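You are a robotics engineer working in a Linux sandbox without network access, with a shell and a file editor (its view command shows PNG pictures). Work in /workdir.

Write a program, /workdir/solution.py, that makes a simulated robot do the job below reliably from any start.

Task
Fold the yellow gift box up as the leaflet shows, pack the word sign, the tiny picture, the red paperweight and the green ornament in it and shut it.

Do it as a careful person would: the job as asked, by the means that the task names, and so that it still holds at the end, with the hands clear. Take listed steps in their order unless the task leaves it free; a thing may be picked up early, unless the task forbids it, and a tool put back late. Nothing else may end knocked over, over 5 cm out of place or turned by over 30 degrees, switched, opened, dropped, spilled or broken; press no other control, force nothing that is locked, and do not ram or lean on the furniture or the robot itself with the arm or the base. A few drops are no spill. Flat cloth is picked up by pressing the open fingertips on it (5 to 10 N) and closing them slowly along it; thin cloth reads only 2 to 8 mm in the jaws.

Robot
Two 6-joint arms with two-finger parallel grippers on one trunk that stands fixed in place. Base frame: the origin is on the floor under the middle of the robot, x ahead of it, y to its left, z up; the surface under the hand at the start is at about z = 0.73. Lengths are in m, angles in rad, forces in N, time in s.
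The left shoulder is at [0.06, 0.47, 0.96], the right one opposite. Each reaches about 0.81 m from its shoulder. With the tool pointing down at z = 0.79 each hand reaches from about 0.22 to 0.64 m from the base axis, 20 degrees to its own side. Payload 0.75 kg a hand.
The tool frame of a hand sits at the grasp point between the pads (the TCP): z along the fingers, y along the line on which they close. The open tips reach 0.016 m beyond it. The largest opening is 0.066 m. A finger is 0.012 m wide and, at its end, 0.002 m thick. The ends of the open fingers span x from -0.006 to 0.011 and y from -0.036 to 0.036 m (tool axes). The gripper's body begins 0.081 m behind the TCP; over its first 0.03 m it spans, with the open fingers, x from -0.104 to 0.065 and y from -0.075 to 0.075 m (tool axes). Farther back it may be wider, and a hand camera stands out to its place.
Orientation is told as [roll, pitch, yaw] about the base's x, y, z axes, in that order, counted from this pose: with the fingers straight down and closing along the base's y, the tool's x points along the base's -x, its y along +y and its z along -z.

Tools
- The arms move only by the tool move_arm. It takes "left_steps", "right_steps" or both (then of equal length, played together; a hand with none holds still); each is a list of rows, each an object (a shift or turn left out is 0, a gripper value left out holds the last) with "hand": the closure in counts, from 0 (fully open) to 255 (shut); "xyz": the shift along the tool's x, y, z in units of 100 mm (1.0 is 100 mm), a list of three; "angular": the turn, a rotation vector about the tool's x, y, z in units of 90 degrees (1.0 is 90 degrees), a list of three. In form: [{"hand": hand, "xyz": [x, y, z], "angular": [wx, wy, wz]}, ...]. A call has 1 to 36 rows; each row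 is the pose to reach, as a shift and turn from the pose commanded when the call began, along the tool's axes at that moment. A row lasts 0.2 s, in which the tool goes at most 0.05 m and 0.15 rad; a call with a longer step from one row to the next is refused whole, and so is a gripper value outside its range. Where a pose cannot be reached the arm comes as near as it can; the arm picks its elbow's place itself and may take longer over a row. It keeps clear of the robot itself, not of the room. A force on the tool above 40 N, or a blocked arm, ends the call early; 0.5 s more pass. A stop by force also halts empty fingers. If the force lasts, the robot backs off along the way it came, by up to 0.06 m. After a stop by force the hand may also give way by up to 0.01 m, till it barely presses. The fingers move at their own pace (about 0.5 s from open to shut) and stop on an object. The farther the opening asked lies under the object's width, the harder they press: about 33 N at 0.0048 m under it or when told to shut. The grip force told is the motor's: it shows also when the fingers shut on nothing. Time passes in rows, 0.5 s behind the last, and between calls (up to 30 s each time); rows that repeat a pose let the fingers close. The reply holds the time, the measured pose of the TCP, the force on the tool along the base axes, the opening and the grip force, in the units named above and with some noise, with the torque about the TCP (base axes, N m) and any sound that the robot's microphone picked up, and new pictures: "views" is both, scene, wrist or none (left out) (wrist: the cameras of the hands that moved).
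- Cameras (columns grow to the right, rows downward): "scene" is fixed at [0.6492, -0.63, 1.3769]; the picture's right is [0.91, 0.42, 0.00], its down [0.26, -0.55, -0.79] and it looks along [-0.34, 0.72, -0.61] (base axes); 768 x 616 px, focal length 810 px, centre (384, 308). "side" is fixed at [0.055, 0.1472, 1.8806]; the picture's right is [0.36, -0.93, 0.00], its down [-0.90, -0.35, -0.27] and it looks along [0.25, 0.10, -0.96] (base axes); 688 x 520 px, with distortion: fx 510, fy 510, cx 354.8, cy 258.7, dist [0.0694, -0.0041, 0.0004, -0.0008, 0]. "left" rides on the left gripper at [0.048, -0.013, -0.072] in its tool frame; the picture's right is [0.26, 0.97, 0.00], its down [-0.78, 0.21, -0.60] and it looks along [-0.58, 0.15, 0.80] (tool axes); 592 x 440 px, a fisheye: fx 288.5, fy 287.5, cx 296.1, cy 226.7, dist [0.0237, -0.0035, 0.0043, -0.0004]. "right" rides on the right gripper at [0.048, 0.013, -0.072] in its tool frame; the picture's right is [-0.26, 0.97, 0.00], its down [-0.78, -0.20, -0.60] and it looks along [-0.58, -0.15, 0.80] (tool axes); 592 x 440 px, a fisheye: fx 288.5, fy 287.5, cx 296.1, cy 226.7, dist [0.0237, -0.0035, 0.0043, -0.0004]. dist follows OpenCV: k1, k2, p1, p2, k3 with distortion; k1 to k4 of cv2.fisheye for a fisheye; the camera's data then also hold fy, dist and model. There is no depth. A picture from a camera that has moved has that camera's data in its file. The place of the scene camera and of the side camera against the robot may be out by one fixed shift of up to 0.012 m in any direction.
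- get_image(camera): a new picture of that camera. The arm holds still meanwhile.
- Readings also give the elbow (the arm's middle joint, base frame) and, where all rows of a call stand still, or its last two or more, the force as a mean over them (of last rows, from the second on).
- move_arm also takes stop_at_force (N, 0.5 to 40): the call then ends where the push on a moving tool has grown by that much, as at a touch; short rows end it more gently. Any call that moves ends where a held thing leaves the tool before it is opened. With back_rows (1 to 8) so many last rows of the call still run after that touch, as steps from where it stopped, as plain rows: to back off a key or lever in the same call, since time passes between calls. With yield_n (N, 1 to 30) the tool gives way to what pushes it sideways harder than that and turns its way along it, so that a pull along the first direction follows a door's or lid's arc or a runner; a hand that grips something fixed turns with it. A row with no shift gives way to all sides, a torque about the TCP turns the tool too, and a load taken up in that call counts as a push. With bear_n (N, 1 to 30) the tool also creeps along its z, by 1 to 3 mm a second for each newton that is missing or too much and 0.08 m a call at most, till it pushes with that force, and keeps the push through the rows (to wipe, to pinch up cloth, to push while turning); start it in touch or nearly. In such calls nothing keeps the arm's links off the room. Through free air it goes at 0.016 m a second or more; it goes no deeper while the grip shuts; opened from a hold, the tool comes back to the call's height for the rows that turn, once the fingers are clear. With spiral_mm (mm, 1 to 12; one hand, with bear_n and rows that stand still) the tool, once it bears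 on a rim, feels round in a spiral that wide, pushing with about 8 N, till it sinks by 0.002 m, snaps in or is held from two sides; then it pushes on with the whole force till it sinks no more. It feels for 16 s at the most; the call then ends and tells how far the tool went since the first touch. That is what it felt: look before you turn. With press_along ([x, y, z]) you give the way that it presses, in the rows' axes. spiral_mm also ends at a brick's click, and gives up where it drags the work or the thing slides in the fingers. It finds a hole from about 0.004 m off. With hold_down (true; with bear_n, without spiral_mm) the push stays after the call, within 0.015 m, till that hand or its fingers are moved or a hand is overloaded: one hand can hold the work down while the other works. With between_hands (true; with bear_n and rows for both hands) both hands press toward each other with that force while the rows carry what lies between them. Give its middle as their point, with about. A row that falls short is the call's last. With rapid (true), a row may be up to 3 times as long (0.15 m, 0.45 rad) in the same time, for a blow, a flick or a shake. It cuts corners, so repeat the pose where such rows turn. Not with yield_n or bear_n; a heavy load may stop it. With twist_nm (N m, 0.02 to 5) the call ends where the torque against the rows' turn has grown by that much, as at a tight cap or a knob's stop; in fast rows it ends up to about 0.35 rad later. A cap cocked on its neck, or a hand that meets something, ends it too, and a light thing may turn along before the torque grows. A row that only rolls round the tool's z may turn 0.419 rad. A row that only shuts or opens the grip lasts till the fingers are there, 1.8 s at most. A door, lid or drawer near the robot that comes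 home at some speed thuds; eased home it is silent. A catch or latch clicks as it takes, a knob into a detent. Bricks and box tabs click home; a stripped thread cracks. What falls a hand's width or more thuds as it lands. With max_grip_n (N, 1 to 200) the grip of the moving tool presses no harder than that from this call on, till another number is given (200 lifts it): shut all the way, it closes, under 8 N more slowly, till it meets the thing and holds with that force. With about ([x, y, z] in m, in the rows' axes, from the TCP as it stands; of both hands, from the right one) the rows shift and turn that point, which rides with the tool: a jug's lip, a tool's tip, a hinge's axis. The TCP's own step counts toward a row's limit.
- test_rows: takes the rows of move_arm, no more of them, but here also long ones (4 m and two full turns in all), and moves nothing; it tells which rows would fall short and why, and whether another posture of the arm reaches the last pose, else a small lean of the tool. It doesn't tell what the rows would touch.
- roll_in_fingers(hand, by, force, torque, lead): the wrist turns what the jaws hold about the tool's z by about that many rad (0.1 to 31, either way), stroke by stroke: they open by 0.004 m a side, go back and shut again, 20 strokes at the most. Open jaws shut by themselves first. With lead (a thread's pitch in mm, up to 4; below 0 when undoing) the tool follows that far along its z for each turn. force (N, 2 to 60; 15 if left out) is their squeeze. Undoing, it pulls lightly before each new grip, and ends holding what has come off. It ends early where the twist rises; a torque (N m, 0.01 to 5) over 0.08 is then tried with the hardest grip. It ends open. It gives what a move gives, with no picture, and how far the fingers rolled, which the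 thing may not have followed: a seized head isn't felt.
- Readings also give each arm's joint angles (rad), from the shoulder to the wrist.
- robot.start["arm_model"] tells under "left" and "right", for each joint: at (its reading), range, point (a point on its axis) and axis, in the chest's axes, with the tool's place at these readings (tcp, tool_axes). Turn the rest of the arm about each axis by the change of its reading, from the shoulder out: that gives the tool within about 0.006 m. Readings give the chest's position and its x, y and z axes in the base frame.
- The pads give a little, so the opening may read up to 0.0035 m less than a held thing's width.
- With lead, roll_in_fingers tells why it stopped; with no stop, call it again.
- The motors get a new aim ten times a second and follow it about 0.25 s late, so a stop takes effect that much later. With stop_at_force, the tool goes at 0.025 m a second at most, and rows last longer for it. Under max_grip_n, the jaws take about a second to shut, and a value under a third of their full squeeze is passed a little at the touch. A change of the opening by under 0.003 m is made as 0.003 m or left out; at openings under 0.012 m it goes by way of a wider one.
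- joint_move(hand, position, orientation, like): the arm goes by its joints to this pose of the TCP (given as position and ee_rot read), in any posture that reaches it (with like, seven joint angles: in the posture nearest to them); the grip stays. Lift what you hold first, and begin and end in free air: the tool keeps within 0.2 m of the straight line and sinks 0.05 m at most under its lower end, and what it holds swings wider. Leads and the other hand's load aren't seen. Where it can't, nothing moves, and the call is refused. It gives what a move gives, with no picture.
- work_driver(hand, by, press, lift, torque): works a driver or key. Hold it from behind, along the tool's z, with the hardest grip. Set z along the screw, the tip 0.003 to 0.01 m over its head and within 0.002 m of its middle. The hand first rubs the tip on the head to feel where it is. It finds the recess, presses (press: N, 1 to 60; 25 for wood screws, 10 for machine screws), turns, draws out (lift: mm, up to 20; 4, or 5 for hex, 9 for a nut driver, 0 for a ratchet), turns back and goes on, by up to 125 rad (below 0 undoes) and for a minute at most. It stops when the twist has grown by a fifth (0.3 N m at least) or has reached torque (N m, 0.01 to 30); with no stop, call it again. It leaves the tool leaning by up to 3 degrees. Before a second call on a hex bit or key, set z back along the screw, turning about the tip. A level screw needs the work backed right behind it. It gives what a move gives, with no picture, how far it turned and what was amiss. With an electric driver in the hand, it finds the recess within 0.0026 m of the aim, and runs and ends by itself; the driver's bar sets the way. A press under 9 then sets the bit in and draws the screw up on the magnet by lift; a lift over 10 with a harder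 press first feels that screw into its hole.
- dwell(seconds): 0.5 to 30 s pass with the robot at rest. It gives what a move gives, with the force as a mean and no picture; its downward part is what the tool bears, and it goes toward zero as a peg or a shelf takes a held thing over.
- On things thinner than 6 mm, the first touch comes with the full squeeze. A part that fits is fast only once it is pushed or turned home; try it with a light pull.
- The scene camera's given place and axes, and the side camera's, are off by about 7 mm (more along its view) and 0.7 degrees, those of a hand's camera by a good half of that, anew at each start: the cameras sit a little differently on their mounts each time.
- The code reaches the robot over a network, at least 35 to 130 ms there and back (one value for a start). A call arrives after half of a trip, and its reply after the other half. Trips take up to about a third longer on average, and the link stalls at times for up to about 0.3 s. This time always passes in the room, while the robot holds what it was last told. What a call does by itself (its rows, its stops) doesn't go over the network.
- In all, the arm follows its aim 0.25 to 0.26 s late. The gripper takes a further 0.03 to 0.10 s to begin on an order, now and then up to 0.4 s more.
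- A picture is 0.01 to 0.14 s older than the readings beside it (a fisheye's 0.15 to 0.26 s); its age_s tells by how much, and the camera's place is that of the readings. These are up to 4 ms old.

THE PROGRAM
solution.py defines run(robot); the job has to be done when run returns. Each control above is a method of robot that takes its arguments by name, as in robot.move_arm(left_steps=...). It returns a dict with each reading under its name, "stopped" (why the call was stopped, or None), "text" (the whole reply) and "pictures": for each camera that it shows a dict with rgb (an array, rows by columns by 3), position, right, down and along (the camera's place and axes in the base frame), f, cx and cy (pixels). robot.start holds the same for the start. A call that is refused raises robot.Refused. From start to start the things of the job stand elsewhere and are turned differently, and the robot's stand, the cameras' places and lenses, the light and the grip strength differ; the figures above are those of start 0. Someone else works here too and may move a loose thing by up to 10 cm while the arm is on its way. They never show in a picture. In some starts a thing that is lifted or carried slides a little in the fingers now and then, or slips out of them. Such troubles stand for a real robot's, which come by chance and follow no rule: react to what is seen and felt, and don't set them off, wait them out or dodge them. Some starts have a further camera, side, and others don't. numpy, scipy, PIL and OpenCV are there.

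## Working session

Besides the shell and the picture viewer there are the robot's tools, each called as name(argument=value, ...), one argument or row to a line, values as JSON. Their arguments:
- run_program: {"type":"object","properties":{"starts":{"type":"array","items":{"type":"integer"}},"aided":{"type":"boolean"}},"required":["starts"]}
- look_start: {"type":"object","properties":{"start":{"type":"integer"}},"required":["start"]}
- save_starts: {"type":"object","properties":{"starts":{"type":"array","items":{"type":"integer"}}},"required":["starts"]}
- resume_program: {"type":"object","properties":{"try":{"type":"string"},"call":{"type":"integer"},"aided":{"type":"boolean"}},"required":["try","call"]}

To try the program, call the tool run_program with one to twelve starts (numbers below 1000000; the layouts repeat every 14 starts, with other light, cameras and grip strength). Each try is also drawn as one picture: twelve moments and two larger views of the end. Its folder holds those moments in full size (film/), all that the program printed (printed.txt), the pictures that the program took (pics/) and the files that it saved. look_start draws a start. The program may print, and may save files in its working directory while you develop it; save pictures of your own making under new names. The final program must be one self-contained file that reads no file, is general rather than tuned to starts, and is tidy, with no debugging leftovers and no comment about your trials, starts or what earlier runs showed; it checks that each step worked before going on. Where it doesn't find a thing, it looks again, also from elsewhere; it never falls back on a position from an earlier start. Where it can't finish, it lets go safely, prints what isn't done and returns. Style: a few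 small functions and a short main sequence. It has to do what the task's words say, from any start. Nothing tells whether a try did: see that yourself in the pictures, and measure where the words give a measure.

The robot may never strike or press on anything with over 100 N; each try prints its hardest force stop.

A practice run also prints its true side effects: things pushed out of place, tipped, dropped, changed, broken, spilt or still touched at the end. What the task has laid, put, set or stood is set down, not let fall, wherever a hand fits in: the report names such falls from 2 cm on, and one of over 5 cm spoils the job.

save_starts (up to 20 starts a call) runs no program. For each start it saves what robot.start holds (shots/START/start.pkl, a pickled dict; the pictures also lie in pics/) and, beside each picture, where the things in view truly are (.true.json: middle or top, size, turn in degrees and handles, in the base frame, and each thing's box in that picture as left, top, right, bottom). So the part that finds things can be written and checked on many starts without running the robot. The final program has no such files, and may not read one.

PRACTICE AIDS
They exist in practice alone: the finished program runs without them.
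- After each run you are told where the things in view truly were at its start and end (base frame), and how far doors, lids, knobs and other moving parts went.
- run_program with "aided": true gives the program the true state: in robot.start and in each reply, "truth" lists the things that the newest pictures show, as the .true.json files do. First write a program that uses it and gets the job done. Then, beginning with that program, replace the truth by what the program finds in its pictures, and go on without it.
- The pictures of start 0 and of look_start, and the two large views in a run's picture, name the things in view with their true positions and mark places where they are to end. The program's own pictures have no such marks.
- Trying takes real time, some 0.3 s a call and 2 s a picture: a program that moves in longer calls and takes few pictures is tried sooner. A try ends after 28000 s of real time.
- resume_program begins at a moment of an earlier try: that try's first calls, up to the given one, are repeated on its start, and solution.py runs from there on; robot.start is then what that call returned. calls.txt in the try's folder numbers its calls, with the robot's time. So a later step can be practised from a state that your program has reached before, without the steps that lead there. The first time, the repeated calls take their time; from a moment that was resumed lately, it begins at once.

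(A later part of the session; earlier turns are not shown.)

```bash
cd /workdir && cat src/p4.py src/p5.py
```

```text
# ---------------------------------------------------------------- seeing the box

def sample(image, uv, outside=0.0):
    if image.ndim == 3:
        return np.stack([sample(layer, uv, outside) for layer in np.moveaxis(image, -1, 0)], -1)
    return map_coordinates(image, [uv[..., 1], uv[..., 0]], order=1, cval=outside)


def painted(shape, polygons):
    image = np.zeros(shape, np.uint8)
    for polygon in polygons:
        cv2.fillPoly(image, [np.int32(np.clip(polygon, -3e3, 3e3) * 8 + 0.5)], 1, shift=3)
    return image


def convex(points):
    return cv2.convexHull(np.float32(points))[:, 0]


def square(size):
    return np.ones((size, size), np.uint8)


class View:
    """A picture. In it, card is 1 on yellow card, -1 off it and 0 where it is too dark; clear is 0 on the robot's hands."""

    def __init__(self, picture, arms, arm=None):
        self.picture, self.arm = picture, arm
        u, _, v = np.linalg.svd(np.array([picture['right'], picture['down'], picture['along']]).T)
        self.told = pose(picture['position'], u @ v)
        if arm:
            self.q, self.held = arm.q, inv(arm.reading) @ self.told
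        self.smooth = gaussian_filter(np.float32(picture['rgb']), (0.7, 0.7, 0))
        self.mark_hands(arms)
        self.mark_card()
        self.mark_tones()

    def camera(self, errors=None):
        if not self.arm:
            return self.told
        offset, mount = (self.arm.offset, self.arm.mount) if errors is None else errors
        return self.arm.chain(self.q + offset)[0] @ twist(mount) @ self.held

    def project(self, points, camera=None):
        x, y, z = np.moveaxis(apply(inv(self.camera() if camera is None else camera), points), -1, 0)
        picture, k = self.picture, self.picture.get('dist')
        if picture.get('model') == 'fisheye':
            r = np.hypot(x, y) + 1e-12
            angle = np.minimum(np.arctan2(r, z), 1.75)
            u, v = np.array([x, y]) * angle * np.polyval([*k[::-1], 1], angle ** 2) / r
        else:
            u, v = np.array([x, y]) / np.maximum(z, 1e-3)
            if k is not None:
                u, v = np.array([u, v]) * np.polyval([k[4], k[1], k[0], 1], np.minimum(u * u + v * v, 2))
        return np.stack([picture['cx'] + picture['f'] * u, picture['cy'] + picture.get('fy', picture['f']) * v], -1)

    def mark_hands(self, arms):
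        ahead = inv(self.camera())
        parts = [part[apply(ahead, part)[:, 2] > 0.005] for arm in arms for part in arm.hull()[:2 if arm is self.arm else 4]]
        hidden = painted(self.smooth.shape[:2], [convex(self.project(part)) for part in parts if len(part)])
        self.clear = 1.0 - cv2.dilate(hidden, square(13))

    def mark_card(self):
        red, green, blue = np.moveaxis(self.smooth + 8, -1, 0)
        self.yellow, warm = np.log(green / blue), np.log(red / green)
        tint = self.yellow - warm
        bright = tint[green > 0.75 * np.percentile(green, 90)]
        wood = np.median(np.r_[0.1, bright[(bright > 0) & (bright < 0.27)]])
        card = np.median(np.r_[0.6, bright[bright > wood + 0.12]])
        self.card = np.where((tint > wood + np.clip(0.45 * (card - wood), 0.07, 0.22)) & (warm > -0.1), 1.0, -1.0) * (green > 62)
        near = cv2.dilate(np.uint8(self.card > 0), square(11)) * self.clear
        light = np.log(self.smooth + 20)
        self.slopes = [np.stack(np.gradient(layer)[::-1], -1) * near[..., None]
                       for layer in (light[..., 1] / 0.025, (light[..., 1] - light[..., 2]) / 0.02)]

    def mark_tones(self):
        """Redness, blueness and brightness, with the table's wood as the standard."""
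        red, green, blue = np.moveaxis(np.log(self.smooth + 12), -1, 0)
        tones = np.stack([red - green, blue - green, green], -1)
        wood = (self.card < 0) & (red > blue) & (np.abs(red - green - 0.1) < 0.2)
        wood &= green >= np.median(np.r_[0, green[wood]])
        self.tones = tones - np.median(np.vstack([tones[wood], (0.14, -0.2, 5.3)]), 0) + (0.14, -0.2, 0)

    def outline(self):
        """Points on the outline of the card, and their outward normals."""
        slope = np.stack(np.gradient(self.yellow)[::-1], -1)
        size = norm(slope, axis=-1)
        v, u = np.nonzero((size > 0.02) & (self.card != 0))
        p, n, peak = np.c_[u, v], -slope[v, u] / size[v, u, None], size[v, u]
        before, after = sample(size, p - n), sample(size, p + n)
        keep = (peak >= before) & (peak > after) & (sample(self.card, p - 3 * n) > 0.9)
        keep &= (sample(self.card, p + 3 * n) < -0.9) & (sample(self.card, p + 5 * n) < -0.9)
        p = p + n * (0.5 * (before - after) / np.minimum(before - 2 * peak + after, -1e-6))[:, None]
        return p[keep][::3], n[keep][::3]

    def cover(self, box):
        return painted(self.card.shape, [self.project(face) for face in box.faces()]).astype(float)

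    def edges(self, box):
        """The edge points of the box that should show: their numbers, pixels and normals."""
        points, real = box.edges()
        uv = self.project(points)
        along = self.project(box.edges(1.0)[0]) - uv
        size = norm(along, axis=1)
        index = np.nonzero(real & box.in_sight(self.camera()[:3, 3], points) & (sample(self.clear, uv) > 0.5) & (size > 0.15))[0]
        return index, uv[index], along[index, ::-1] * (1, -1) / size[index, None]

    def evidence(self, uv, normals, reach):
        """How much each pixel along the normals looks like an edge, from 0 to 1."""
        line = uv[:, None] + np.arange(-reach, reach + 1)[:, None] * normals[:, None]
        size = np.sqrt(sum((sample(slope, line) * normals[:, None]).sum(-1) ** 2 for slope in self.slopes))
        return (size / np.hypot(1, maximum_filter1d(size, 7))) ** 2

    def support(self, box):
        """How much the picture bears out each edge point that should show, from 0 to 1."""
        return self.evidence(*self.edges(box)[1:], 4)[:, 3:6].max(1)


def ground(cell):
    x, y = np.meshgrid(np.arange(-0.1, 0.95, cell), np.arange(-0.65, 0.75, cell))
    return np.stack([x, y, np.full_like(x, TABLE)], -1)


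def search(box, views, yaws):
    """The place, anywhere on the table, where the box best covers the card in the views."""
    grid, best = ground(0.005), (-np.inf, box)
    seen = [np.float32(sample(view.card * view.clear, view.project(grid))) for view in views]
    for yaw in yaws:
        score, faces = 0, box.at(box.x, box.y, yaw).faces()
        for view, card in zip(views, seen):
            eye = view.camera()[:3, 3]
            shadows = [eye + (face - eye) * (TABLE - eye[2]) / np.minimum(face[:, 2:] - eye[2], -0.03) for face in faces]
            shape = painted((131, 131), [(shadow[:, :2] - (box.x, box.y)) / 0.005 + 65 for shadow in shadows])
            score = score + cv2.filter2D(card, -1, np.float32(shape), borderType=cv2.BORDER_CONSTANT)
        if score.max() > best[0]:
            best = score.max(), box.at(*grid.reshape(-1, 3)[score.argmax(), :2], yaw)
    return best[1]


def pair_outlines(box, view, found, radius):
    """Matches points found on the card's outline with edge points of the box: their numbers, the pixels and the normals."""
    index, uv, normals = view.edges(box)
    cover = view.cover(box)
    ahead, behind = (sample(cover, uv + s * normals, 1) for s in (2, -2))
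    outer = (np.minimum(ahead, behind) < 0.3) & (np.abs(ahead - behind) > 0.5)
    normals = (normals * np.sign(behind - ahead)[:, None])[outer]
    reach = 2.5 * radius + 8
    miss, k = cKDTree(np.c_[uv[outer], normals * reach]).query(np.c_[found[0], found[1] * reach])
    return index[outer][k[miss < reach]], found[0][miss < reach], normals[k[miss < reach]]


def calibrate(box, views, arms, radii):
    """Fits the flat blank's place and the arms' errors to its outline in the views. Gives it and the share of points that fit."""
    sigma = np.r_[0.01, 0.01, 3, ([0.01, 0.02, 0.02, 0.04, 0.04, 0.04] + [0.004] * 3 + [0.007] * 3) * len(arms)]
    mean = np.r_[box.x, box.y, box.yaw, np.zeros(12 * len(arms))]
    x = np.r_[0, 0, 0, np.ravel([(arm.offset, arm.mount) for arm in arms])] / sigma
    outlines = [view.outline() for view in views]

    def unpack(x):
        values = mean + x * sigma
        return box.at(*values[:3]), dict(zip(arms, values[3:].reshape(-1, 2, 6)))

    def misses(x):
        blank, errors = unpack(x)
        points = blank.edges()[0]
        return np.concatenate([((view.project(points[index], view.camera(errors[view.arm])) - uv) * normals).sum(1)
                               for view, (index, uv, normals) in zip(views, pairs)])

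    for radius in radii:
        pairs = [pair_outlines(unpack(x)[0], view, found, radius) for view, found in zip(views, outlines)]
        for _ in range(3):
            r = misses(x)
            J = np.array([misses(x + 1e-3 * step) - r for step in np.eye(len(x))]).T / 1e-3
            weight = 1 / (1 + (2 * r / radius) ** 2) / (1.5 * radius) ** 2
            x = x - np.linalg.solve(J.T @ (J * weight[:, None]) + np.eye(len(x)), J.T @ (weight * r) + x)
        for arm, errors in unpack(x)[1].items():
            arm.offset, arm.mount = errors
    good = np.abs(misses(x)) < 1.5
    return unpack(x)[0], good.sum() / max(len(good), 100 * len(views))


def track(box, views, creases=(), spreads=(1, 0.5, 0.15)):
    """The place near the box's, and the angles of these creases, that put its edges best on those in the views."""
    sigma = np.r_[0.012, 0.012, 3, [12] * len(creases)]
    mean = np.r_[box.x, box.y, box.yaw, [box.angles[name] for name in creases]]
    x, random = np.zeros(len(sigma)), np.random.default_rng(0)

    def made(x):
        values = mean + x * sigma
        return box.at(*values[:3]).bent(dict(zip(creases, values[3:])))

    for spread in spreads:
        reach, nudged = int(8 + 50 * spread), np.array([made(x + 0.02 * step).edges()[0] for step in np.eye(len(x))])
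        shown = [(view, *view.edges(made(x))) for view in views]
        J = np.hstack([((view.project(nudged[:, index]) - uv) * normals).sum(-1) / 0.02 for view, index, uv, normals in shown])
        evidence = np.vstack([view.evidence(uv, normals, reach) for view, _, uv, normals in shown])
        centre, scatter = np.zeros(len(x)), np.eye(len(x)) * spread ** 2
        for blur in np.geomspace(max(5 * spread, 1), 0.7, 7):
            steps = random.multivariate_normal(centre, scatter, 600)
            table = np.pad(gaussian_filter1d(evidence, blur), ((0, 0), (1, 1)))
            score = table[np.arange(len(table)), np.clip(steps @ J + reach + 1.5, 0, 2 * reach + 2).astype(int)].sum(1)
            best = steps[np.argsort(2 / blur * ((x + steps) ** 2).sum(1) - score)[:40]]
            centre, scatter = best.mean(0), np.cov(best.T) * 1.3 + 1e-6 * np.eye(len(x))
        x = x + centre
    return made(x)


def agreement(box, views):
    """How well the box explains the views: its edges lie on edges, and it covers the card."""
    return sum((view.support(box) - 0.4).sum() + (view.cover(box) * view.card * view.clear).sum() / 120 for view in views)


def certainty(box, views):
    """The share of the box's edges that the views bear out."""
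    support = np.concatenate([view.support(box) for view in views])
    return support.sum() / max(len(support), 200)


def recognise(box, views, likely):
    """The box's place near where it was, and the angles of some creases, which have likely values, as the views show them."""
    box = track(box, views)
    for _ in range(3):
        before = box
        for name, values in likely.items():
            angles = np.r_[box.angles[name], max(min(values) - 55, -90 if 'ear' in name else -15):min(max(values) + 40, 125):5]
            box = box.bent({name: max(angles, key=lambda a: agreement(box.bent({name: a}), views) - np.abs(a - values).min() / 6)})
        box = track(box, views, list(likely), (0.5, 0.15))
        if gap(before.T, box.T)[0] < 0.003:
            break
    return box


class Table:
    """The table from above: its top, the board with the gifts, and points on that and on anything tall."""

    def __init__(self, views):
        self.grid, layers = ground(0.005), []
        for view in views:
            uv, rays = view.project(self.grid), apply(inv(view.camera()), self.grid)
            shown = (sample(view.clear, uv) > 0.5) & (rays[..., 2] > 0.42 * norm(rays, axis=-1))
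            layers.append(np.ma.array(sample(view.tones, uv), mask=np.dstack([~shown] * 3)))
        _, blue, light = np.moveaxis(np.ma.median(np.ma.stack(layers), 0).filled(-9), -1, 0)
        top = max(self.patches((blue < -0.12) & (light > -0.6)), key=np.count_nonzero, default=light > -9)
        inside = (self.depth(top) > 7) & (self.grid[..., 0] > SHELF[0] + 0.03)
        tall = self.patches(inside & (blue > -0.12) & (light > -0.35))
        board = min(self.patches(inside & (light < -0.4)), key=lambda patch: abs(patch.sum() - 1700), default=top & False)
        self.margin, self.free, self.board = self.depth(top), -self.depth(np.any([board, *tall], 0)), self.grid[board]
        self.low = [self.board + Z * 0.008, self.grid[self.depth(board) > 17] + Z * 0.033]
        self.tall = [self.grid[patch & (self.depth(patch) < 6)][::2] + Z * z for patch in tall for z in np.arange(0, 0.33, 0.012)]

    @staticmethod
    def patches(mask):
        """The larger connected parts of a mask, filled out to convex ones."""
        count, labels = cv2.connectedComponents(cv2.morphologyEx(np.uint8(mask), cv2.MORPH_OPEN, square(3)))
        parts = [np.argwhere(labels == k)[:, ::-1] for k in range(1, count)]
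        return [painted(mask.shape, [convex(part)]) > 0 for part in parts if len(part) > 150]

    @staticmethod
    def depth(patch):
        """How far (mm) each cell lies inside a patch; below zero outside it."""
        return 5 * (distance_transform_edt(patch) - distance_transform_edt(~patch))

    def room_for(self, box):
        """The room (mm) that the box has there, from the table's edge, the things on it and the shelf."""
        corners = box.point(np.insert(PANELS['base'].outline, 2, 0, 1))
        rooms = [sample(layer, (points - self.grid[0, 0])[:, :2] / 0.005).min() for layer, points in ((self.margin, corners), (self.free, box.edges()[0]))]
        return min(*rooms, (box.standing()[:, 0].min(initial=1) - SHELF[0] + 0.015) * 1000)


# ---------------------------------------------------------------- seeing the gifts

Gift = namedtuple('Gift', 'length width height symmetry slot parts')
TONES = dict(red=(0.77, -0.09, -0.98), green=(-0.44, -0.37, -0.39), blue=(-0.18, 0.26, -0.59), white=(0.05, -0.08, -0.15),
             brown=(0.21, -0.15, -0.97), black=(-0.1, -0.13, -0.88), tan=(0.22, -0.33, -0.44), shade=(0.22, -0.31, -0.81),
             pink=(0.5, -0.06, -0.4))
BOARD = 9.0


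def lump(colour, x, y, foot, top, low, high, corners=4):
    """A part of a gift: its colour and its corners, from its half sizes at the foot and at the top."""
    angles = np.arange(0.5, corners) * 360 / corners
    ring = np.c_[cos(angles), sin(angles)] / cos(180 / corners)
    return colour, np.vstack([np.insert(ring * size + (x, y), 2, z, 1) for size, z in ((foot, low), (top, high))])


GIFTS = {
    'word sign': Gift(84, 26, 22, 180, (-21, -26), [lump('brown', 0, 0, (42, 13), (42, 13), 0, 12)]
                      + [lump('white', x, 0, 9, 6.5, 12, 22) for x in (-28.5, -9.5, 9.5, 28.5)]),
    'tiny picture': Gift(52, 52, 19, 180, (-30, 26), [lump('tan', 0, 0, 26, 26, 0, 19), lump('shade', 0, 0, 21, 21, 18, 19)]
                         + [lump('white' if x == y else 'blue', x, y, 8, 6.5, 10, 16) for x, y in product((-9.5, 9.5), repeat=2)]),
    'red paperweight': Gift(36, 36, 24, 90, (45, -20), [lump('red', 0, 0, 18, 13.5, 0, 24), lump('pink', 0, 0, 13.5, 13.5, 23, 24)]),
    'green ornament': Gift(46, 46, 22, 15, (36, 30), [lump('green', 0, 0, 23, 23, 0, 12, 24), lump('black', 0, 0, 9, 6.5, 12, 22)])}


class Place(Frame):
    """Where a gift stands, how high (mm) its foot is, and how well a picture bore that out, from 0 to 1."""

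    def __init__(self, x, y, yaw=0, floor=BOARD, score=0):
        super().__init__(x, y, yaw)
        self.floor, self.score = floor, score

    def solid(self, gift):
        """Points on the edges and faces of the gift."""
        return self.point(np.vstack([np.linspace(a, b, 12) for _, corners in gift.parts for a, b in product(corners[::1 + len(corners) // 24], repeat=2)])
                          + Z * self.floor)


def stencil(gift, yaw, eye, cell, half):
    """The gift as it is seen from the eye (mm from its foot): 1 around it, and from 2 on its colours."""
    colours, labels = list(dict(gift.parts)), np.zeros((2 * half + 1,) * 2, np.uint8)
    for colour, corners in gift.parts:
        corners = corners @ turn(Z, yaw).T
        corners = eye + (corners - eye) * (15 - eye[2]) / (corners[:, 2:] - eye[2])
        labels[painted(labels.shape, [convex(corners[:, :2] / cell + half)]) > 0] = 2 + colours.index(colour)
    return labels + ((cv2.distanceTransform(np.uint8(labels == 0), cv2.DIST_L2, 3) * cell <= 6) & (labels == 0))


def match(view, gift, near, reach, cell, yaws):
    """The place within reach (mm) of another where the gift best explains the view, and the tone around it."""
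    frame, half, weights = Frame(near.x, near.y, 0), int(64 / cell), (1, 1, 0.25)
    steps = np.arange(-half - int(reach / cell), half + int(reach / cell) + 1) * cell
    grid = frame.point(np.stack(np.broadcast_arrays(steps, steps[:, None], near.floor + 15), -1))
    uv = view.project(grid)
    shown = sample(view.clear, uv) > 0.5
    tones = sample(view.tones, uv) * shown[..., None]
    image, best = np.float32(np.dstack([tones, tones ** 2 @ weights, shown])), (Place(near.x, near.y), np.zeros(3))
    expected = np.array([TONES[colour] for colour in dict(gift.parts)])[:, None, None]
    for yaw in yaws:
        labels = stencil(gift, yaw, frame.local(view.camera()[:3, 3]) - Z * near.floor, cell, half)
        sums = np.array([cv2.filter2D(image, -1, np.float32(labels == k))[half:-half, half:-half] for k in range(1, len(expected) + 2)])
        counts, whole = sums[..., 4] + 1, sums.sum(0)
        means, size = sums[..., :3] / counts[..., None], counts.sum(0)
        plain = whole[..., :3] ** 2 @ weights / size
        explained = ((means ** 2 @ weights * counts).sum(0) - plain) / (whole[..., 3] - plain + 0.02 * size)
        off = np.min([(((means[1:] - expected * depth) / (0.45, 0.45, 1.2)) ** 2).sum(-1).mean(0) for depth in (1, 0.6)], 0)
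        score = explained * np.exp(-off / 2) * np.minimum(1, size / np.count_nonzero(labels) / 0.8)
        at = np.unravel_index(score.argmax(), score.shape)
        if score[at] > best[0].score:
            best = Place(*grid[half:, half:][at][:2], yaw, near.floor, score[at]), means[0][at]
    return best


def spot_gift(view, gift, near, reach):
    """Finds a gift within reach (mm) of a place. The tone around it tells whether it stands on card, wood or the board."""
    place, (_, blue, light) = match(view, gift, near, reach, 2, range(0, gift.symmetry, 15))
    place.floor = CARD if blue < -0.42 else 0 if light > -0.35 else BOARD
    for reach, cell, step in ((12, 1, 4), (4, 0.5, 1.5)):
        place = match(view, gift, place, reach, cell, place.yaw + step * np.arange(-2, 3))[0]
    return place
```

```bash
cd /workdir && cat src/p6.py
```

```text
# ---------------------------------------------------------------- moving about and looking

# Ways to look at a point: the camera's height, and the hand's tilt, swing and roll.
SURVEY = [(0.25, 5, 0, 0), (0.18, 0, 50, 15), (0.17, 10, -50, -15), (0.16, 0, 0, 25), (0.16, 15, 20, -25), (0.16, 0, -20, 0)]
LOOKS = [(0.22, 5, 0, 0), (0.18, 28, 20, 0), (0.3, 10, -25, 0), (0.3, 20, 25, 0), (0.34, 0, 0, 0)]
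Hold = namedtuple('Hold', 'worth arm pose finger hull')


def vantage(arm, target, height, tilt, swing, roll):
    """The tool's pose from which the hand's camera sees the target well."""
    outward = unit((target - arm.shoulder) * (1, 1, 0))
    R = turn(outward, roll) @ lean(turn(Z, swing) @ outward, tilt)
    ray = R @ (-sin(18), 0, cos(18))
    T = pose(target + ray * height / ray[2] - R @ (0.048, 0, -0.072), R)
    wrist = backed(T, 200)[:3, 3] - arm.shoulder
    beyond = max(0, norm(wrist[:2]) - np.sqrt(0.575 ** 2 - wrist[2] ** 2))
    return moved(T, -unit(wrist * (1, 1, 0)) * beyond * 1000)


class Job(Rig):
    """The robot, with what it knows of the box, the table and the gifts, and the hold that it has on the box."""

    def __init__(self, robot):
        super().__init__(robot)
        self.box, self.table, self.around, self.gifts, self.hold = Box(0.35, 0.1, 0, {}), None, [], {}, None

    def fly(self, arm, T, grip=None, rest=1):
        """Goes to a pose by the joints, in an arch where that keeps the hand clearer of everything."""
        if arm.astray:
            self.regain(arm)
        things = cloud(self.box.standing(), *self.around, *self.other(arm).hull())
        start, end = arm.q + arm.offset, arm.joints(T)
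        shares = np.linspace(0, 1, int(max(np.abs(end - start).max() / 0.09, gap(arm.pose, T)[0] / 0.035)) + 2)[1:]
        routes = []
        for height in (0, 40, 80, 130):
            route = [moved(arm.chain(start + (end - start) * t)[0], Z * height * min(1, 4 * t, 4 - 4 * t)) for t in shares]
            hulls, room = arm.sweep(route, arm.opening)
            if hulls is not None:
                room = min(30, room + 20, distance(things, hulls), (hulls[..., 2].min() - TABLE) * 1000)
            routes.append((room - height / 50, route))
        room, route = max(routes, key=lambda option: option[0])
        if 0 <= room < 6:
            raise Trouble('the %s hand has no free way' % arm.name)
        self.go(arm, *route, step=45, grip=grip, rest=rest)

    def park(self, arm):
        T = pose([0.3, -0.3 * arm.side, 0.98], DOWN)
        if max(gap(arm.pose, T)) > 0.05:
            self.fly(arm, T)

    def descend(self, arm, T, grip, slanting=False):
        """Comes to 5 mm short of a pose, from above or along the fingers."""
        short = [backed(T, mm) if slanting else moved(T, Z * mm) for mm in (75, 20, 5)]
        self.fly(arm, short[0], grip)
        self.go(arm, short[1])
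        self.go(arm, short[2], step=5)

    def rise(self, arm, mm=70):
        T = arm.pose
        self.go(arm, T, step=6, rest=0)
        self.go(arm, moved(T, Z * mm), step=20)

    def skim(self, arm, poses, forces, grip, finger):
        """Feels for the table and takes a fingertip through the poses a hair above it. Gives the lift (mm) that this took."""
        self.descend(arm, poses[0], grip)
        self.bear(arm, [moved(poses[0], Z * h) for h in (3, 1, 0, -1)], [-Z * f for f in (0, 0, 1, 2)], finger)
        floor = arm.point(finger)[2]
        for lift in np.arange(-0.8, 3, 0.4):
            self.bear(arm, [moved(poses[0], Z * lift)], [0 * Z])
            if arm.point(finger)[2] > floor + 0.0004:
                break
        for T, force in zip(poses[1:], forces):
            self.bear(arm, [moved(T, Z * lift)], [force], finger)
            lift += np.clip(1.2 - (arm.point(finger)[2] - floor) * 1000 + (arm.force > 25), -0.7, 1) / 2
        return lift

    def press(self, hold, force, against=0):
        """Presses the base down with a fingertip, and holds against what the other hand will do."""
        self.hold = hold
        self.descend(hold.arm, hold.pose, 0)
        steps = (3, 0, 0), (1, 0, 0), (0, 0.2, 0), (0, 0.5, 0), (0, 0.8, 0), (0, 1, 0), (0, 1, 0.5), (0, 1, 1)
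        self.bear(hold.arm, [moved(hold.pose, Z * h) for h, _, _ in steps], [against * u - Z * force * t for _, t, u in steps], hold.finger)

    def clamp(self, arm, T, opening=46):
        """Takes card by its faces."""
        self.descend(arm, T, opening, slanting=True)
        self.go(arm, T, step=3)
        self.go(arm, T, grip=0, rest=3, free=False)
        if not 0.7 < arm.opening < 14:
            raise Trouble('the %s hand missed the card' % arm.name)

    def pinch(self, hold):
        self.hold = hold
        self.clamp(hold.arm, hold.pose)

    def weigh_down(self, force):
        self.bear(self.hold.arm, [self.hold.pose] * 3, [-Z * force * share / 3 for share in (1, 2, 3)])

    def work(self, arm, poses, forces, finger=TIP):
        """Moves a hand against the forces, while the other one weighs the box down and holds against them."""
        other = self.hold.arm
        orders = {arm: arm.orders(poses, forces, finger),
                  other: other.orders([self.hold.pose] * len(poses), [-force * (1, 1, 0) - Z * 14 for force in forces])}
        self.play({hand: Q + Q[-1:] for hand, Q in orders.items()})

    def withdraw(self, arm):
        """Opens the jaws off any card, draws the hand back along its fingers and parks it."""
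        if arm.astray:
            self.regain(arm)
        T = arm.pose
        if T[2, 3] < TABLE + 0.2:
            self.go(arm, T, grip=max(arm.opening + 8, 30) if arm.opening > 0.7 else 0, rest=2, free=False)
            self.go(arm, max(backed(T, 70), moved(T, Z * 70), key=lambda away: arm.sweep([away], 30)[1] > 0))
        self.park(arm)

    def let_go(self):
        """Takes both hands off the box, the one that holds it last."""
        holder, self.hold = self.hold and self.hold.arm, None
        for arm in sorted(self.arms, key=lambda arm: arm is holder):
            self.withdraw(arm)

    def snap(self, arm):
        return View(self.call('get_image', camera=arm.name)['pictures'][arm.name], self.arms, arm)

    def look(self, arm, target, *way):
        self.fly(arm, vantage(arm, target, *way), OPEN, rest=2)
        return self.snap(arm)

    def overview(self):
        """Views from the fixed cameras."""
        cameras = [name for name in self.robot.start['pictures'] if name not in HANDS]
        return [View(self.call('get_image', camera=name)['pictures'][name], self.arms) for name in cameras]

    def survey(self):
        """Finds the flat blank and what stands around it, and learns the arms' errors from views of it."""
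        for _ in range(3):
            self.let_go()
            self.box, views = search(self.box, self.overview(), range(-180, 180, 4)), []
            for arm in self.arms:
                arm.offset, arm.mount = np.zeros((2, 6))
                for way in SURVEY:
                    views.append(self.look(arm, self.box.point(-Y * 30 * arm.side), *way))
                    if len(views) == 1:
                        self.box = search(self.box, views, self.box.yaw + np.arange(-12, 13, 3))
                    radii = (40, 30, 20, 12, 6, 3, 2) if way is SURVEY[0] else (20, 10, 5, 2)
                    self.box, share = calibrate(self.box, views, self.arms[:self.arms.index(arm) + 1], radii)
                self.park(arm)
            if share > 0.85:
                self.table = Table(views)
                self.around = self.table.tall + self.table.low
                return
        raise Trouble('the flat box is not to be seen')

    def observe(self, expected={}):
        """Looks where the box is now and how far these creases are folded, from more sides if that is in doubt."""
        spot = np.mean([PANELS[name].outline.mean(0) for name in expected or ['base']], 0) / 2
        free = [arm for arm in self.arms if not self.hold or arm is not self.hold.arm]
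        views, likely = [], {name: (angle, self.box.angles[name]) for name, angle in expected.items()}
        for arm, way in zip(free * 5, LOOKS):
            try:
                views.append(self.look(arm, self.box.point((*spot, 20)), *way))
            except Trouble:
                continue
            if len(free) > 1:
                self.park(arm)
            if len(views) < 2:
                continue
            guesses = [self.box.bent(expected), self.box][:1 + bool(expected)]
            found = [recognise(guess, views, likely) for guess in guesses]
            if max(certainty(box, views) for box in found) < 0.75:
                found += [recognise(search(guess, views, guess.yaw + np.arange(-60, 61, 4)), views, likely) for guess in guesses]
            box = max(found, key=lambda box: agreement(box, views))
            if certainty(box, views) > 0.62:
                self.box = box
                return
        raise Trouble('the box is not to be made out')


# ---------------------------------------------------------------- planning

Plan = namedtuple('Plan', 'worth arm choice hold')
# Points about which the flat blank can be turned, and points of its edge that can be pushed, with the way into it.
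PIVOTS = [(x, y) for x in (-105, -50, 0, 50, 105) for y in (-90, -45, 0, 45, 90, 150, 210)] + [(-60, -135), (0, -135), (60, -135)]
PUSHES = [(x * s, y, way * (s, 1, 1)) for s in (1, -1) for x, y, way in ((112.5, 190, -X), (82, -138, -X), (50, 273, -Y), (48, -157.4, Y))]


def presses(job, box, arm, spots):
    """The ways for an arm to press the base down at one of the spots."""
    things, outward = cloud(box.standing(), *job.around), -box.local(arm.shoulder) * (1, 1, 0)
    for (rank, spot), tilt, swing, spin in product(enumerate(spots), (10, 25, 40), (0, -35, 35, -70, 70), (0, -45, 45, 90)):
        R = lean(turn(Z, swing) @ outward, tilt) @ turn(Z, spin)
        T = box.tool((*spot, CARD), R, toe(R))
        hulls, room = arm.sweep([T, moved(T, Z * 75)], 0)
        if room > 3:
            cost = rank + tilt / 15 + abs(swing) / 70 + abs(spin) / 90
            yield Hold(min(room, 25, 2 * distance(things, hulls)) - cost, arm, T, toe(R), hulls[0])


def astride(box, name, spot, into, flip, cant=0):
    """The tool's pose with the fingertips on both faces of a panel at a spot, entered along a direction in the panel."""
    M = folded(box.angles)[name]
    return box.tool(apply(M, (*spot, CARD / 2)), M[:3, :3] @ aim(into, np.cross(into, Z) * flip) @ turn(Y, cant), TIP)


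def pinches(job, box, arm, spots, angles, moves=(np.eye(4),)):
    """The ways for an arm to pinch a wall at one of the spots, (wall, x, y), and of the angles, and to make these moves with it."""
    things = cloud(box.standing(('left side', 'right side', 'front', 'top', 'inner', 'left front ear', 'right front ear')), *job.around)
    for (rank, (name, *spot)), angle, flip, cant in product(enumerate(spots), angles, (1, -1), (0, -20, 20, -35, 35, -50, 50)):
        T = astride(box.bent({name: angle}), name, spot, -PANELS[name].way, flip, cant)
        T = moved(T, box.way(Y * 3.5 * (name == 'front')))
        hulls, room = arm.sweep([backed(T, 60)] + [move @ T for move in moves], 30)
        if room > 3:
            yield Hold(min(room, 25, 2 * distance(things, hulls)) - rank - abs(cant) / 15 - (angle - angles[0]) / 3, arm, T, TIP, hulls[1])


def plan(job, options, holds, spared=()):
    """Picks an arm, one of the options (cost, choice, poses, opening) for it and a hold for the other arm, with most room."""
    things, best = cloud(*job.around, *spared), Plan(0, None, None, None)
    for arm in job.arms:
        ways = []
        for cost, choice, poses, opening in options:
            hulls, room = arm.sweep(poses, opening)
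            if room - cost > best.worth:
                ways.append((min(room, 25, 2 * distance(things, hulls)) - cost, choice, hulls))
        other = job.other(arm)
        grips = sorted(holds(other) if ways else [], key=lambda hold: -hold.worth)
        for worth, choice, hulls in sorted(ways, key=lambda way: -way[0])[:12]:
            swept = cloud(*hulls)
            for hold in grips:
                bonus = (worth + hold.worth) / 10
                if min(worth, hold.worth) + bonus <= best.worth:
                    break
                room = min(worth, hold.worth, distance(swept, hold.hull) - 12)
                if room > 0 and room + bonus > best.worth:
                    best = Plan(room + bonus, arm, choice, hold)
    return best


def route_to(job, goal):
    """Places for the box on its way to a goal, clear of the things on the table."""
    box, routes = job.box, []
    start, change = np.array([box.x, box.y, box.yaw]), np.array([goal.x - box.x, goal.y - box.y, goal.yaw - box.yaw])
    for x, y in product((0, -0.03, 0.03), (0, 0.03, -0.03, 0.06)):
        route = [box.at(*start + change * t + np.array([x, y, 0]) * sin(180 * t)) for t in np.linspace(0, 1, 7)]
        routes.append((min(15, *map(job.table.room_for, route[1:])) - 50 * np.hypot(x, y), route))
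    return max(routes, key=lambda option: option[0])[1]


def carry(job, goal):
    """Slides the box towards a goal by a wall, as far as one grip reaches."""
    box, route = job.box, route_to(job, goal)
    spots, angles = [(name, 104 * side_of(name), y) for y in (0, 20, -20) for name in SIDES if box.angles[name] > 60], (88, 96)
    if box.angles['front'] > 75:
        spots, angles = [('front', x, -92) for x in (0, 30, -30)], [90]
    for last in range(len(route), 1, -1):
        moves = [place.T @ inv(box.T) for place in route[:last]]
        holds = [hold for arm in job.arms for hold in pinches(job, box, arm, spots, angles, moves)]
        if holds:
            break
    else:
        raise Trouble('the box cannot be moved')
    hold = max(holds, key=lambda hold: hold.worth)
    job.pinch(hold)
    job.go(hold.arm, *[moved(move @ hold.pose, Z * 2) for move in moves], moves[-1] @ hold.pose, step=10, free=False)
    job.box = route[last - 1]


def swivelled(box, pivot, degrees):
    place = Frame(box.x, box.y, box.yaw + degrees)
    return box.at(*(box.point((*pivot, 0)) - place.way((*pivot, 0)) / 1000)[:2], place.yaw)


def plan_swivel(job, goal):
    """The way to turn the flat blank about one fingertip, pushing an edge with another, that ends nearest a goal."""
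    box = job.box
    routes = [(pivot, [swivelled(box, pivot, a) for a in np.linspace(0, angle, 13)])
              for pivot, angle in product(PIVOTS, np.r_[-50:-5:6, 8:51:6])]
    routes.sort(key=lambda option: norm(np.divide(gap(option[1][-1].T, goal.T), (0.1, 1))))
    for pivot, route in routes:
        if min(map(job.table.room_for, route[::3])) < min(8, job.table.room_for(box) - 3):
            continue
        options = []
        for (x, y, inward), tilt, spin in product(PUSHES, (30, 20), (0, 90, -90, 180)):
            R, lever = lean(-inward, tilt) @ turn(Z, spin), np.cross((x - pivot[0], y - pivot[1], 0), inward)[2]
            tips = [(box, (x, y, 0) - inward * 12)] + [(place, (x, y, 0) - inward * 2) for place in route]
            poses = [place.tool(tip, R, toe(R)) for place, tip in tips]
            if lever * np.sign(route[-1].yaw - box.yaw) > 120:
                options.append(((30 - tilt) / 2, (route, poses, inward, toe(R)), poses[::4] + poses[-1:], 0))
        found = plan(job, options, lambda arm: presses(job, box, arm, [pivot]))
        if found.worth > 8:
            return found
    raise Trouble('the flat box cannot be turned')


def swivel(job, goal):
    """Turns the flat blank towards a goal. The pushing fingertip trails its hand, so that it cannot dig into the table."""
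    _, arm, (route, poses, inward, finger), hold = plan_swivel(job, goal)
    job.press(hold, 10)
    job.skim(arm, poses, [place.way(inward * 2) for place in route], 0, finger)
    job.go(arm, moved(arm.pose, route[-1].way(Z * 3 - inward * 8)), step=4, free=False)
    job.rise(arm)
    job.box = route[-1]


def settle(job, planner, station, enough=np.inf):
    """Gives a step's plan. Unless the hands have enough room as it is, the box is first brought to a station, or near it."""
    shifts = product((0, -15, 15, -30, 30), (0, 15, -15, 30, -30), (0, 7, -7, 14, -14))
    goals = [(norm((x, y, 2.5 * yaw)), job.box.at(*np.add(station, (x / 1000, y / 1000, yaw)))) for x, y, yaw in shifts]
    goals.sort(key=lambda option: option[0] + 3 * max(0, 15 - job.table.room_for(option[1])))
    goal = next((goal for _, goal in goals[:60] if planner(goal).worth > 8), None)
    for moves in range(5 if goal else 0):
        found, near = planner(job.box), norm(np.divide(gap(job.box.T, goal.T), (0.012, 0.06))) < 1 + moves / 2
        if found.worth > (0 if near else enough):
            return found
        (carry if max(job.box.angles[name] for name in SIDES) > 60 else swivel)(job, goal)
        job.let_go()
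        job.observe()
    raise Trouble('there is no place where both hands reach the box')
```

```bash
cd /workdir && cat src/p7.py src/p9.py
```

```text
# ---------------------------------------------------------------- folding the walls

# Places of the box (x, y, yaw) at which both arms can do a step.
STATIONS = {'sides': (0.345, 0.11, -60), 'ears': (0.36, 0.14, -28), 'left front ear': (0.42, 0.165, -24),
            'front': (0.358, 0.078, -22), 'lid': (0.328, 0.13, -18), 'pack': (0.315, 0.08, -42)}
# A fingertip's way (y, z) from under the front wall till that stands.
STAND = [(-178, 7), (-151, 7), (-148, 13), (-142, 21), (-135, 29), (-127, 36), (-118, 42), (-108, 46), (-99, 44), (-93, 36), (-87, 28),
         (-80, 23), (-74, 22), (-74, 22)]
# The leading fingertip's way while it rolls the inner wall over and down: y, z, opening, tilt, push, press.
ROLL = [(-140, 42, 60, 12, 0, 0), (-122, 51, 60, 12, 0, 0), (-106, 60, 60, 12, 1, 0), (-91, 66, 60, 12, 2, 0), (-77, 68, 60, 12, 3, 0),
        (-65, 68, 60, 12, 3, 1), (-55, 64, 60, 12, 3, 2), (-47, 57, 60, 12, 3, 4), (-42, 49, 60, 12, 2, 5), (-41, 42, 54, 12, 1, 6),
        (-41, 36, 46, 12, 0, 7), (-42, 30, 40, 12, 0, 6), (-44, 24, 33, 10, 0, 6), (-44, 18, 33, 6, 0, 5), (-43, 13, 33, 2, 0, 4),
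        (-43, 8, 33, 0, 0, 4)]
# The same for an inner wall that is already bent over: the trailing finger first brings the front wall upright.
REROLL = [(-62, 62, 66, 28, 0, 0), (-47, 58, 66, 28, 0, 0), (-31, 55, 66, 28, 2, 0), (-15, 54, 66, 28, 4, 0), (-25, 47, 54, 27, 5, 0),
          (-34, 41, 43, 25, 5, 2), (-41, 35, 34, 21, 5, 5), (-42, 29, 30, 16, 4, 6), (-43, 23, 30, 11, 3, 6), (-43, 18, 30, 6, 3, 5),
          (-43, 13, 30, 2, 2, 4), (-43, 8, 30, 0, 1, 4)]


def opposite(name):
    return SIDES[1 - SIDES.index(name)]


def prise_stroke(box, name, y, R, angles, radius=210.5):
    """The poses that take the far edge of the blank up round a side's crease, and the way out to that edge in each."""
    far = Flap(opposite(name), y)
    far.crease = Flap(name, y).crease
    return [box.tool(far.under(a, radius), R, fingertip(R, -far.inward, 56)) for a in angles], [box.way(far.out(a)) for a in angles]


def plan_prise(job, box, name):
    plans, way = [], PANELS[name].way
    slants = list(product((30, 40, 15), (0, -25, 25))) if box.angles[opposite(name)] > 6 else [(7, 0)]
    for y in (0, -25, 25, -50, 50):
        options = []
        for (tilt, swing), flip in product(slants, (1, -1)):
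            R = turn(Z, swing) @ lean(way, tilt, Y * flip)
            options.append((abs(swing) / 8 + abs(y) / 25, (y, R, tilt > 20), prise_stroke(box, name, y, R, (0, 13, 26, 40))[0], 56))
        plans.append(plan(job, options, lambda arm: presses(job, box, arm, [(102 * side_of(name), y)])))
        if plans[-1].worth > 20:
            break
    return max(plans, key=lambda found: found.worth)


def prise_side(job, name, tried):
    """Holds a side down and opens the rest of the blank like a book, so that the side stays a little up afterwards.

    The far edge is taken up by a fingertip that pushes on it: by friction, or from below if it is off the table.
    """
    _, arm, (y, R, below), hold = settle(job, lambda box: plan_prise(job, box, name), STATIONS['sides'], 17)
    push, finger = 2 if below else (5.5, 7, 4.5)[tried % 3], fingertip(R, -PANELS[name].way, 56)
    angles = np.r_[[0] * 7, 0:3:0.3, 3:12, 12:24:1.5, 24:41:2]
    poses, ways = prise_stroke(job.box, name, y, R, angles, 210.5 - 5 * below)
    seating = np.r_[1.5, 3, 6, 6, 4, 2, 1, [0] * len(angles)]
    forces = [Z * (min(a, 0.8) - press) - way * push for a, way, press in zip(angles, ways, seating)]
    job.press(hold, 20, against=ways[0] * push * 0.5)
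    nearing = [moved(poses[0], ways[0] * mm) for mm in np.r_[np.linspace(8 + 5 * below, 0, 4), 0, 0]]
    lift = job.skim(arm, nearing, [forces[7] * share for share in (0, 0, 0.2, 0.6, 1)], 56, finger)
    poses = [moved(T, Z * (lift - 1)) for T in poses]
    job.bear(arm, poses, forces, finger)
    job.wait(8)
    job.bear(arm, poses[:17:-2], forces[:17:-2], finger)
    job.go(arm, moved(arm.pose, ways[0] * 18), step=5, rest=0)
    job.rise(arm, 50)
    job.let_go()


def side_stroke(box, flap, R, first=0, last=155):
    """The poses and forces that push a side wall far over, and the fingertip that does it."""
    angles, finger = np.r_[7, 7, 12:135:10, 137:last + 1:4.5], fingertip(R, -flap.inward, 36)
    angles = angles[angles > first - 25]
    tips = [np.maximum(flap.under(a, flap.length) - flap.out(max(a, 72)) * min(10, 5 + a / 12), (-np.inf, -np.inf, 2.5)) for a in angles]
    forces = [flap.out(a + 90) * np.interp(a, (0, 80, 130, 152), (0, 4, 5, 10)) + flap.inward * np.interp(a, (30, 80), (4, 0)) for a in angles]
    return [box.tool(tip, R, finger) for tip in tips], [box.way(force) * (a > first) for a, force in zip(angles, forces)], finger


def plan_side(job, box, name):
    plans = []
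    for end in (1, -1):
        options = []
        for y, tilt, swing, flip in product((10, 30), (12, 24, 36), (0, -25, 25), (1, -1)):
            flap = Flap(name, y * end)
            R = turn(Z, swing) @ lean(flap.inward, tilt, Y * flip)
            poses = side_stroke(box, flap, R)[0]
            options.append((y / 20 + tilt / 12 + abs(swing) / 8, (flap, R), poses[::4] + poses[-1:], 36))
        spots = [(x * side_of(name), y * end) for y in (0, -20) for x in (-10, -35)]
        plans.append(plan(job, options, lambda arm: presses(job, box, arm, spots)))
    return max(plans, key=lambda found: found.worth)


def fold_side(job, name, tried):
    """Gets a finger under a side wall and holds it far over, so that it springs back to upright."""
    _, arm, (flap, R), hold = settle(job, lambda box: plan_side(job, box, name), STATIONS['sides'], 17)
    poses, forces, finger = side_stroke(job.box, flap, R, job.box.angles[name] - 10, 155 + 5 * tried)
    outward = job.box.way(-flap.inward)
    start = moved(poses[0], outward * 9)
    job.press(hold, 22, against=outward * 4)
    job.descend(arm, start, 36, slanting=True)
    job.go(arm, start, step=3, free=False)
    job.bear(arm, [blend(start, poses[0], 0.5), poses[0]] + poses[:-5], [0 * Z, forces[0] / 3] + forces[:-5], finger)
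    for T, force in zip(poses[-5:], forces[-5:]):
        if arm.force < 27:
            job.bear(arm, [T], [force], finger)
    job.wait(20)
    job.go(arm, *[moved(arm.pose, outward * mm + Z * h) for mm, h in ((30, 10), (40, 70))], step=10)
    job.let_go()


def ear_stroke(box, name, R, last=145):
    """The poses and forces that push an ear far round, low down."""
    side, first = PANELS[name].parent, box.angles[name]
    angles = np.r_[first, first, first, np.linspace(first, last, 16)]
    places = [folded({side: min(90, box.angles[side] + 4), name: a})[name] for a in angles]
    tips = np.array([apply(M, (97 * side_of(name), 101 * PANELS[name].way[1], -3)) for M in places])
    tips[:3] += np.outer((1, 0.65, 0.3), 34 * PANELS[side].way if first < 0 else -21 * places[0][:3, 2])
    return [box.tool(tip, R, TIP) for tip in tips], [box.way(M[:3, 2]) * max(a - max(first, 0), 0) / 80 for M, a in zip(places, angles)]


def plan_ear(job, box, name):
    s, end, options = side_of(name), PANELS[name].way[1], []
    for swing, tilt, spin in product((0, -20, 20, -35), (40, 30, 50), (0, 180)):
        R = lean(turn(Z, swing * s * end) @ Y * -end, tilt) @ turn(Z, spin)
        poses = ear_stroke(box, name, R)[0]
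        options.append((abs(tilt - 40) / 5 + abs(swing) / 5, R, poses[::6] + poses[-1:], 0))
    spots = [(x * s, y * end) for x, y in ((0, -20), (-35, -20), (0, -45), (-35, -45), (0, 10))]
    return plan(job, options, lambda arm: presses(job, box, arm, spots))


def fold_ear(job, name, tried):
    _, arm, R, hold = settle(job, lambda box: plan_ear(job, box, name), STATIONS.get(name, STATIONS['ears']))
    job.press(hold, 18)
    poses, forces = ear_stroke(job.box, name, R, min(145 + 9 * tried, 165))
    job.descend(arm, poses[0], 0, slanting=True)
    job.go(arm, poses[0], step=3)
    job.bear(arm, poses, forces)
    job.wait(15)
    job.go(arm, *poses[-2:-9:-1], step=8, rest=0)
    job.rise(arm, 50)
    job.let_go()


def stand_stroke(box, R):
    return [box.tool((-30, y, z), R, toe(R)) for y, z in STAND]


def roll_stroke(box, x, flip):
    """The stages of rolling the inner wall over, and their poses."""
    stages = REROLL if box.angles['top'] + box.angles['inner'] > 55 else ROLL
    axes = [lean(Y, tilt, X * flip) for _, _, _, tilt, _, _ in stages]
    return stages, [box.tool((x, y, z), R, fingertip(R, Y, opening)) for (y, z, opening, *_), R in zip(stages, axes)]


def squeezing(box, x, flip, y, tilt):
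    return box.tool((x, y, 8), lean(Y, tilt, X * flip), TIP)


def plan_front(job, box):
    options = []
    for x, flip, swing in product((-15, 0, 12), (1, -1), (20, 35, 0)):
        R = lean(turn(Z, swing) @ Y, 45)
        stand, roll = stand_stroke(box, R), roll_stroke(box, x, flip)[1]
        poses = stand[::3] + [blend(stand[-1], roll[0], 0.5)] + roll[::3] + [squeezing(box, x, flip, -62, -4)]
        options.append((abs(swing - 20) / 10 + (x + 15) / 8, (x, R, flip), poses, 60))
    spots = [('left side', -110, y) for y in (20, 30, 10)]
    return plan(job, options, lambda arm: pinches(job, box, arm, spots, [87], [np.eye(4), box.tipped(230, 6)]))


def stand_front(job, arm, R):
    """Tips the box to get a finger under the front wall, and holds that wall upright so that its crease sets."""
    box, hold, poses = job.box, job.hold, stand_stroke(job.box, R)
    job.go(hold.arm, box.tipped(230, 6) @ hold.pose, step=5, free=False)
    job.descend(arm, poses[0], 0, slanting=True)
    job.go(arm, *poses[:2], step=5, free=False)
    job.go(hold.arm, hold.pose, step=5, free=False)
    job.weigh_down(14)
    job.work(arm, poses[2:], [box.way(Y * np.interp(y, (-150, -100, -73), (0, 2, 6.5))) for y, _ in STAND[2:]], toe(R))
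    job.wait(20)
    back = [moved(poses[-1], box.way(-Y * mm)) for mm in (0, 5, 12, 22, 34, 55, 75)]
    job.work(arm, back, [box.way(Y * f) for f in (6, 4, 2, 1, 0, 0, 0)], toe(R))
    job.go(arm, moved(back[-1], Z * 60))


def latch_front(job, arm, x, flip):
    """Rolls the inner wall over and down, squeezes it against the front wall and rocks it till its tabs click."""
    box, (stages, poses), job.heard = job.box, roll_stroke(job.box, x, flip), ''
    job.descend(arm, poses[0], stages[0][2])
    for T, (_, _, arm.grip, _, push, press) in zip(poses, stages):
        job.work(arm, [T], [box.way(Y * push - Z * press)])
    arm.grip = 0
    job.work(arm, [squeezing(box, x, flip, y, 0) for y in (-59, -61, -62, -62)], [0 * Z] * 4)
    for tilt in (12, -2, 12, -2, 15, -4, 15, 0):
        if 'click' not in job.heard:
            job.work(arm, [squeezing(box, x, flip, -65, tilt)] * 3, [0 * Z] * 3)
    job.work(arm, [squeezing(box, x, flip, -66, 0)] * 3, [0 * Z] * 3)
    job.go(arm, arm.pose, grip=OPEN, rest=4, free=False)
    job.rise(arm, 60)


def fold_front(job, name, tried):
    _, arm, (x, R, flip), hold = settle(job, lambda box: plan_front(job, box), STATIONS['front'])
    job.pinch(hold)
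    if job.box.angles['front'] < 35:
        stand_front(job, arm, R)
    else:
        job.weigh_down(14)
    job.observe({'front': 53, 'top': job.box.angles['top'], 'inner': job.box.angles['inner']})
    if job.box.angles['front'] < 35:
        raise Trouble('the front wall did not come up')
    latch_front(job, arm, x, flip)
    job.let_go()


# ---------------------------------------------------------------- the job

def attempt(job, step, name, tried, expected):
    """Does a step, which should leave the expected angles, and looks what came of it."""
    try:
        step(job, name, tried)
    except Trouble as trouble:
        print('%s: %s' % (name, trouble))
        job.let_go()
    job.observe(expected)


def insist(job, step, name, least, expected):
    """Repeats a step till the pictures show a crease folded that far."""
    tried = 0
    while job.box.angles[name] < least * (1 - 0.025 * min(tried, 5)):
        if tried == 7:
            raise Trouble('the crease of the %s is not folded' % name)
        attempt(job, step, name, tried, expected)
        tried += 1


def fold_sides(job):
    for name in SIDES:
        insist(job, prise_side, name, 9, {name: 15, opposite(name): job.box.angles[opposite(name)]})
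    for name in sorted(SIDES, key=lambda name: -plan_side(job, job.box, name).worth):
        insist(job, fold_side, name, 84, {name: 93, name.replace('side', 'front ear'): -40, name.replace('side', 'back ear'): -40})


def fold_ears(job):
    for name in ('right front ear', 'right back ear', 'left back ear', 'left front ear'):
        insist(job, fold_ear, name, 86 if 'back' in name else 77, {name: 88, PANELS[name].parent: 86})


def fold_front_wall(job):
    insist(job, fold_front, 'front', 80, {'front': 89, 'top': 80, 'inner': 99})
    job.box = job.box.bent({'front': 89, 'top': 80, 'inner': 99, 'left front ear': 90, 'right front ear': 90, **dict.fromkeys(SIDES, 88)})


def fold_lid(job):
    insist(job, raise_lid, 'back', 33, {'back': 47, 'lid': 11})
    for name, least in (('left wing', 65), ('right wing', 65), ('tuck', 47)):
        insist(job, turn_flap, name, least, {'back': job.box.angles['back'], 'lid': job.box.angles['lid'], name: least + 15})
    for name in ('left wing', 'right wing'):
        insist(job, mash_wing, name, 89, {'back': 12, 'lid': 0, name: 97})


def shut(job):
    for tried in range(6):
        attempt(job, shut_lid, 'lid', tried, {'back': 87, 'lid': 92, 'tuck': 86})
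        if lid_ajar(job.box) < 3:
            return
    raise Trouble('the lid does not stay shut')


def run(robot):
    job, steps = Job(robot), [Job.survey, fold_sides, fold_ears, fold_front_wall, fold_lid, pack, shut]
    try:
        while steps:
            steps[0](job)
            steps.pop(0)
    except Trouble as trouble:
        print('Not done: %s (%s).' % (', '.join(step.__name__.replace('_', ' ') for step in steps), trouble))
        with suppress(Trouble):
            job.let_go()
```

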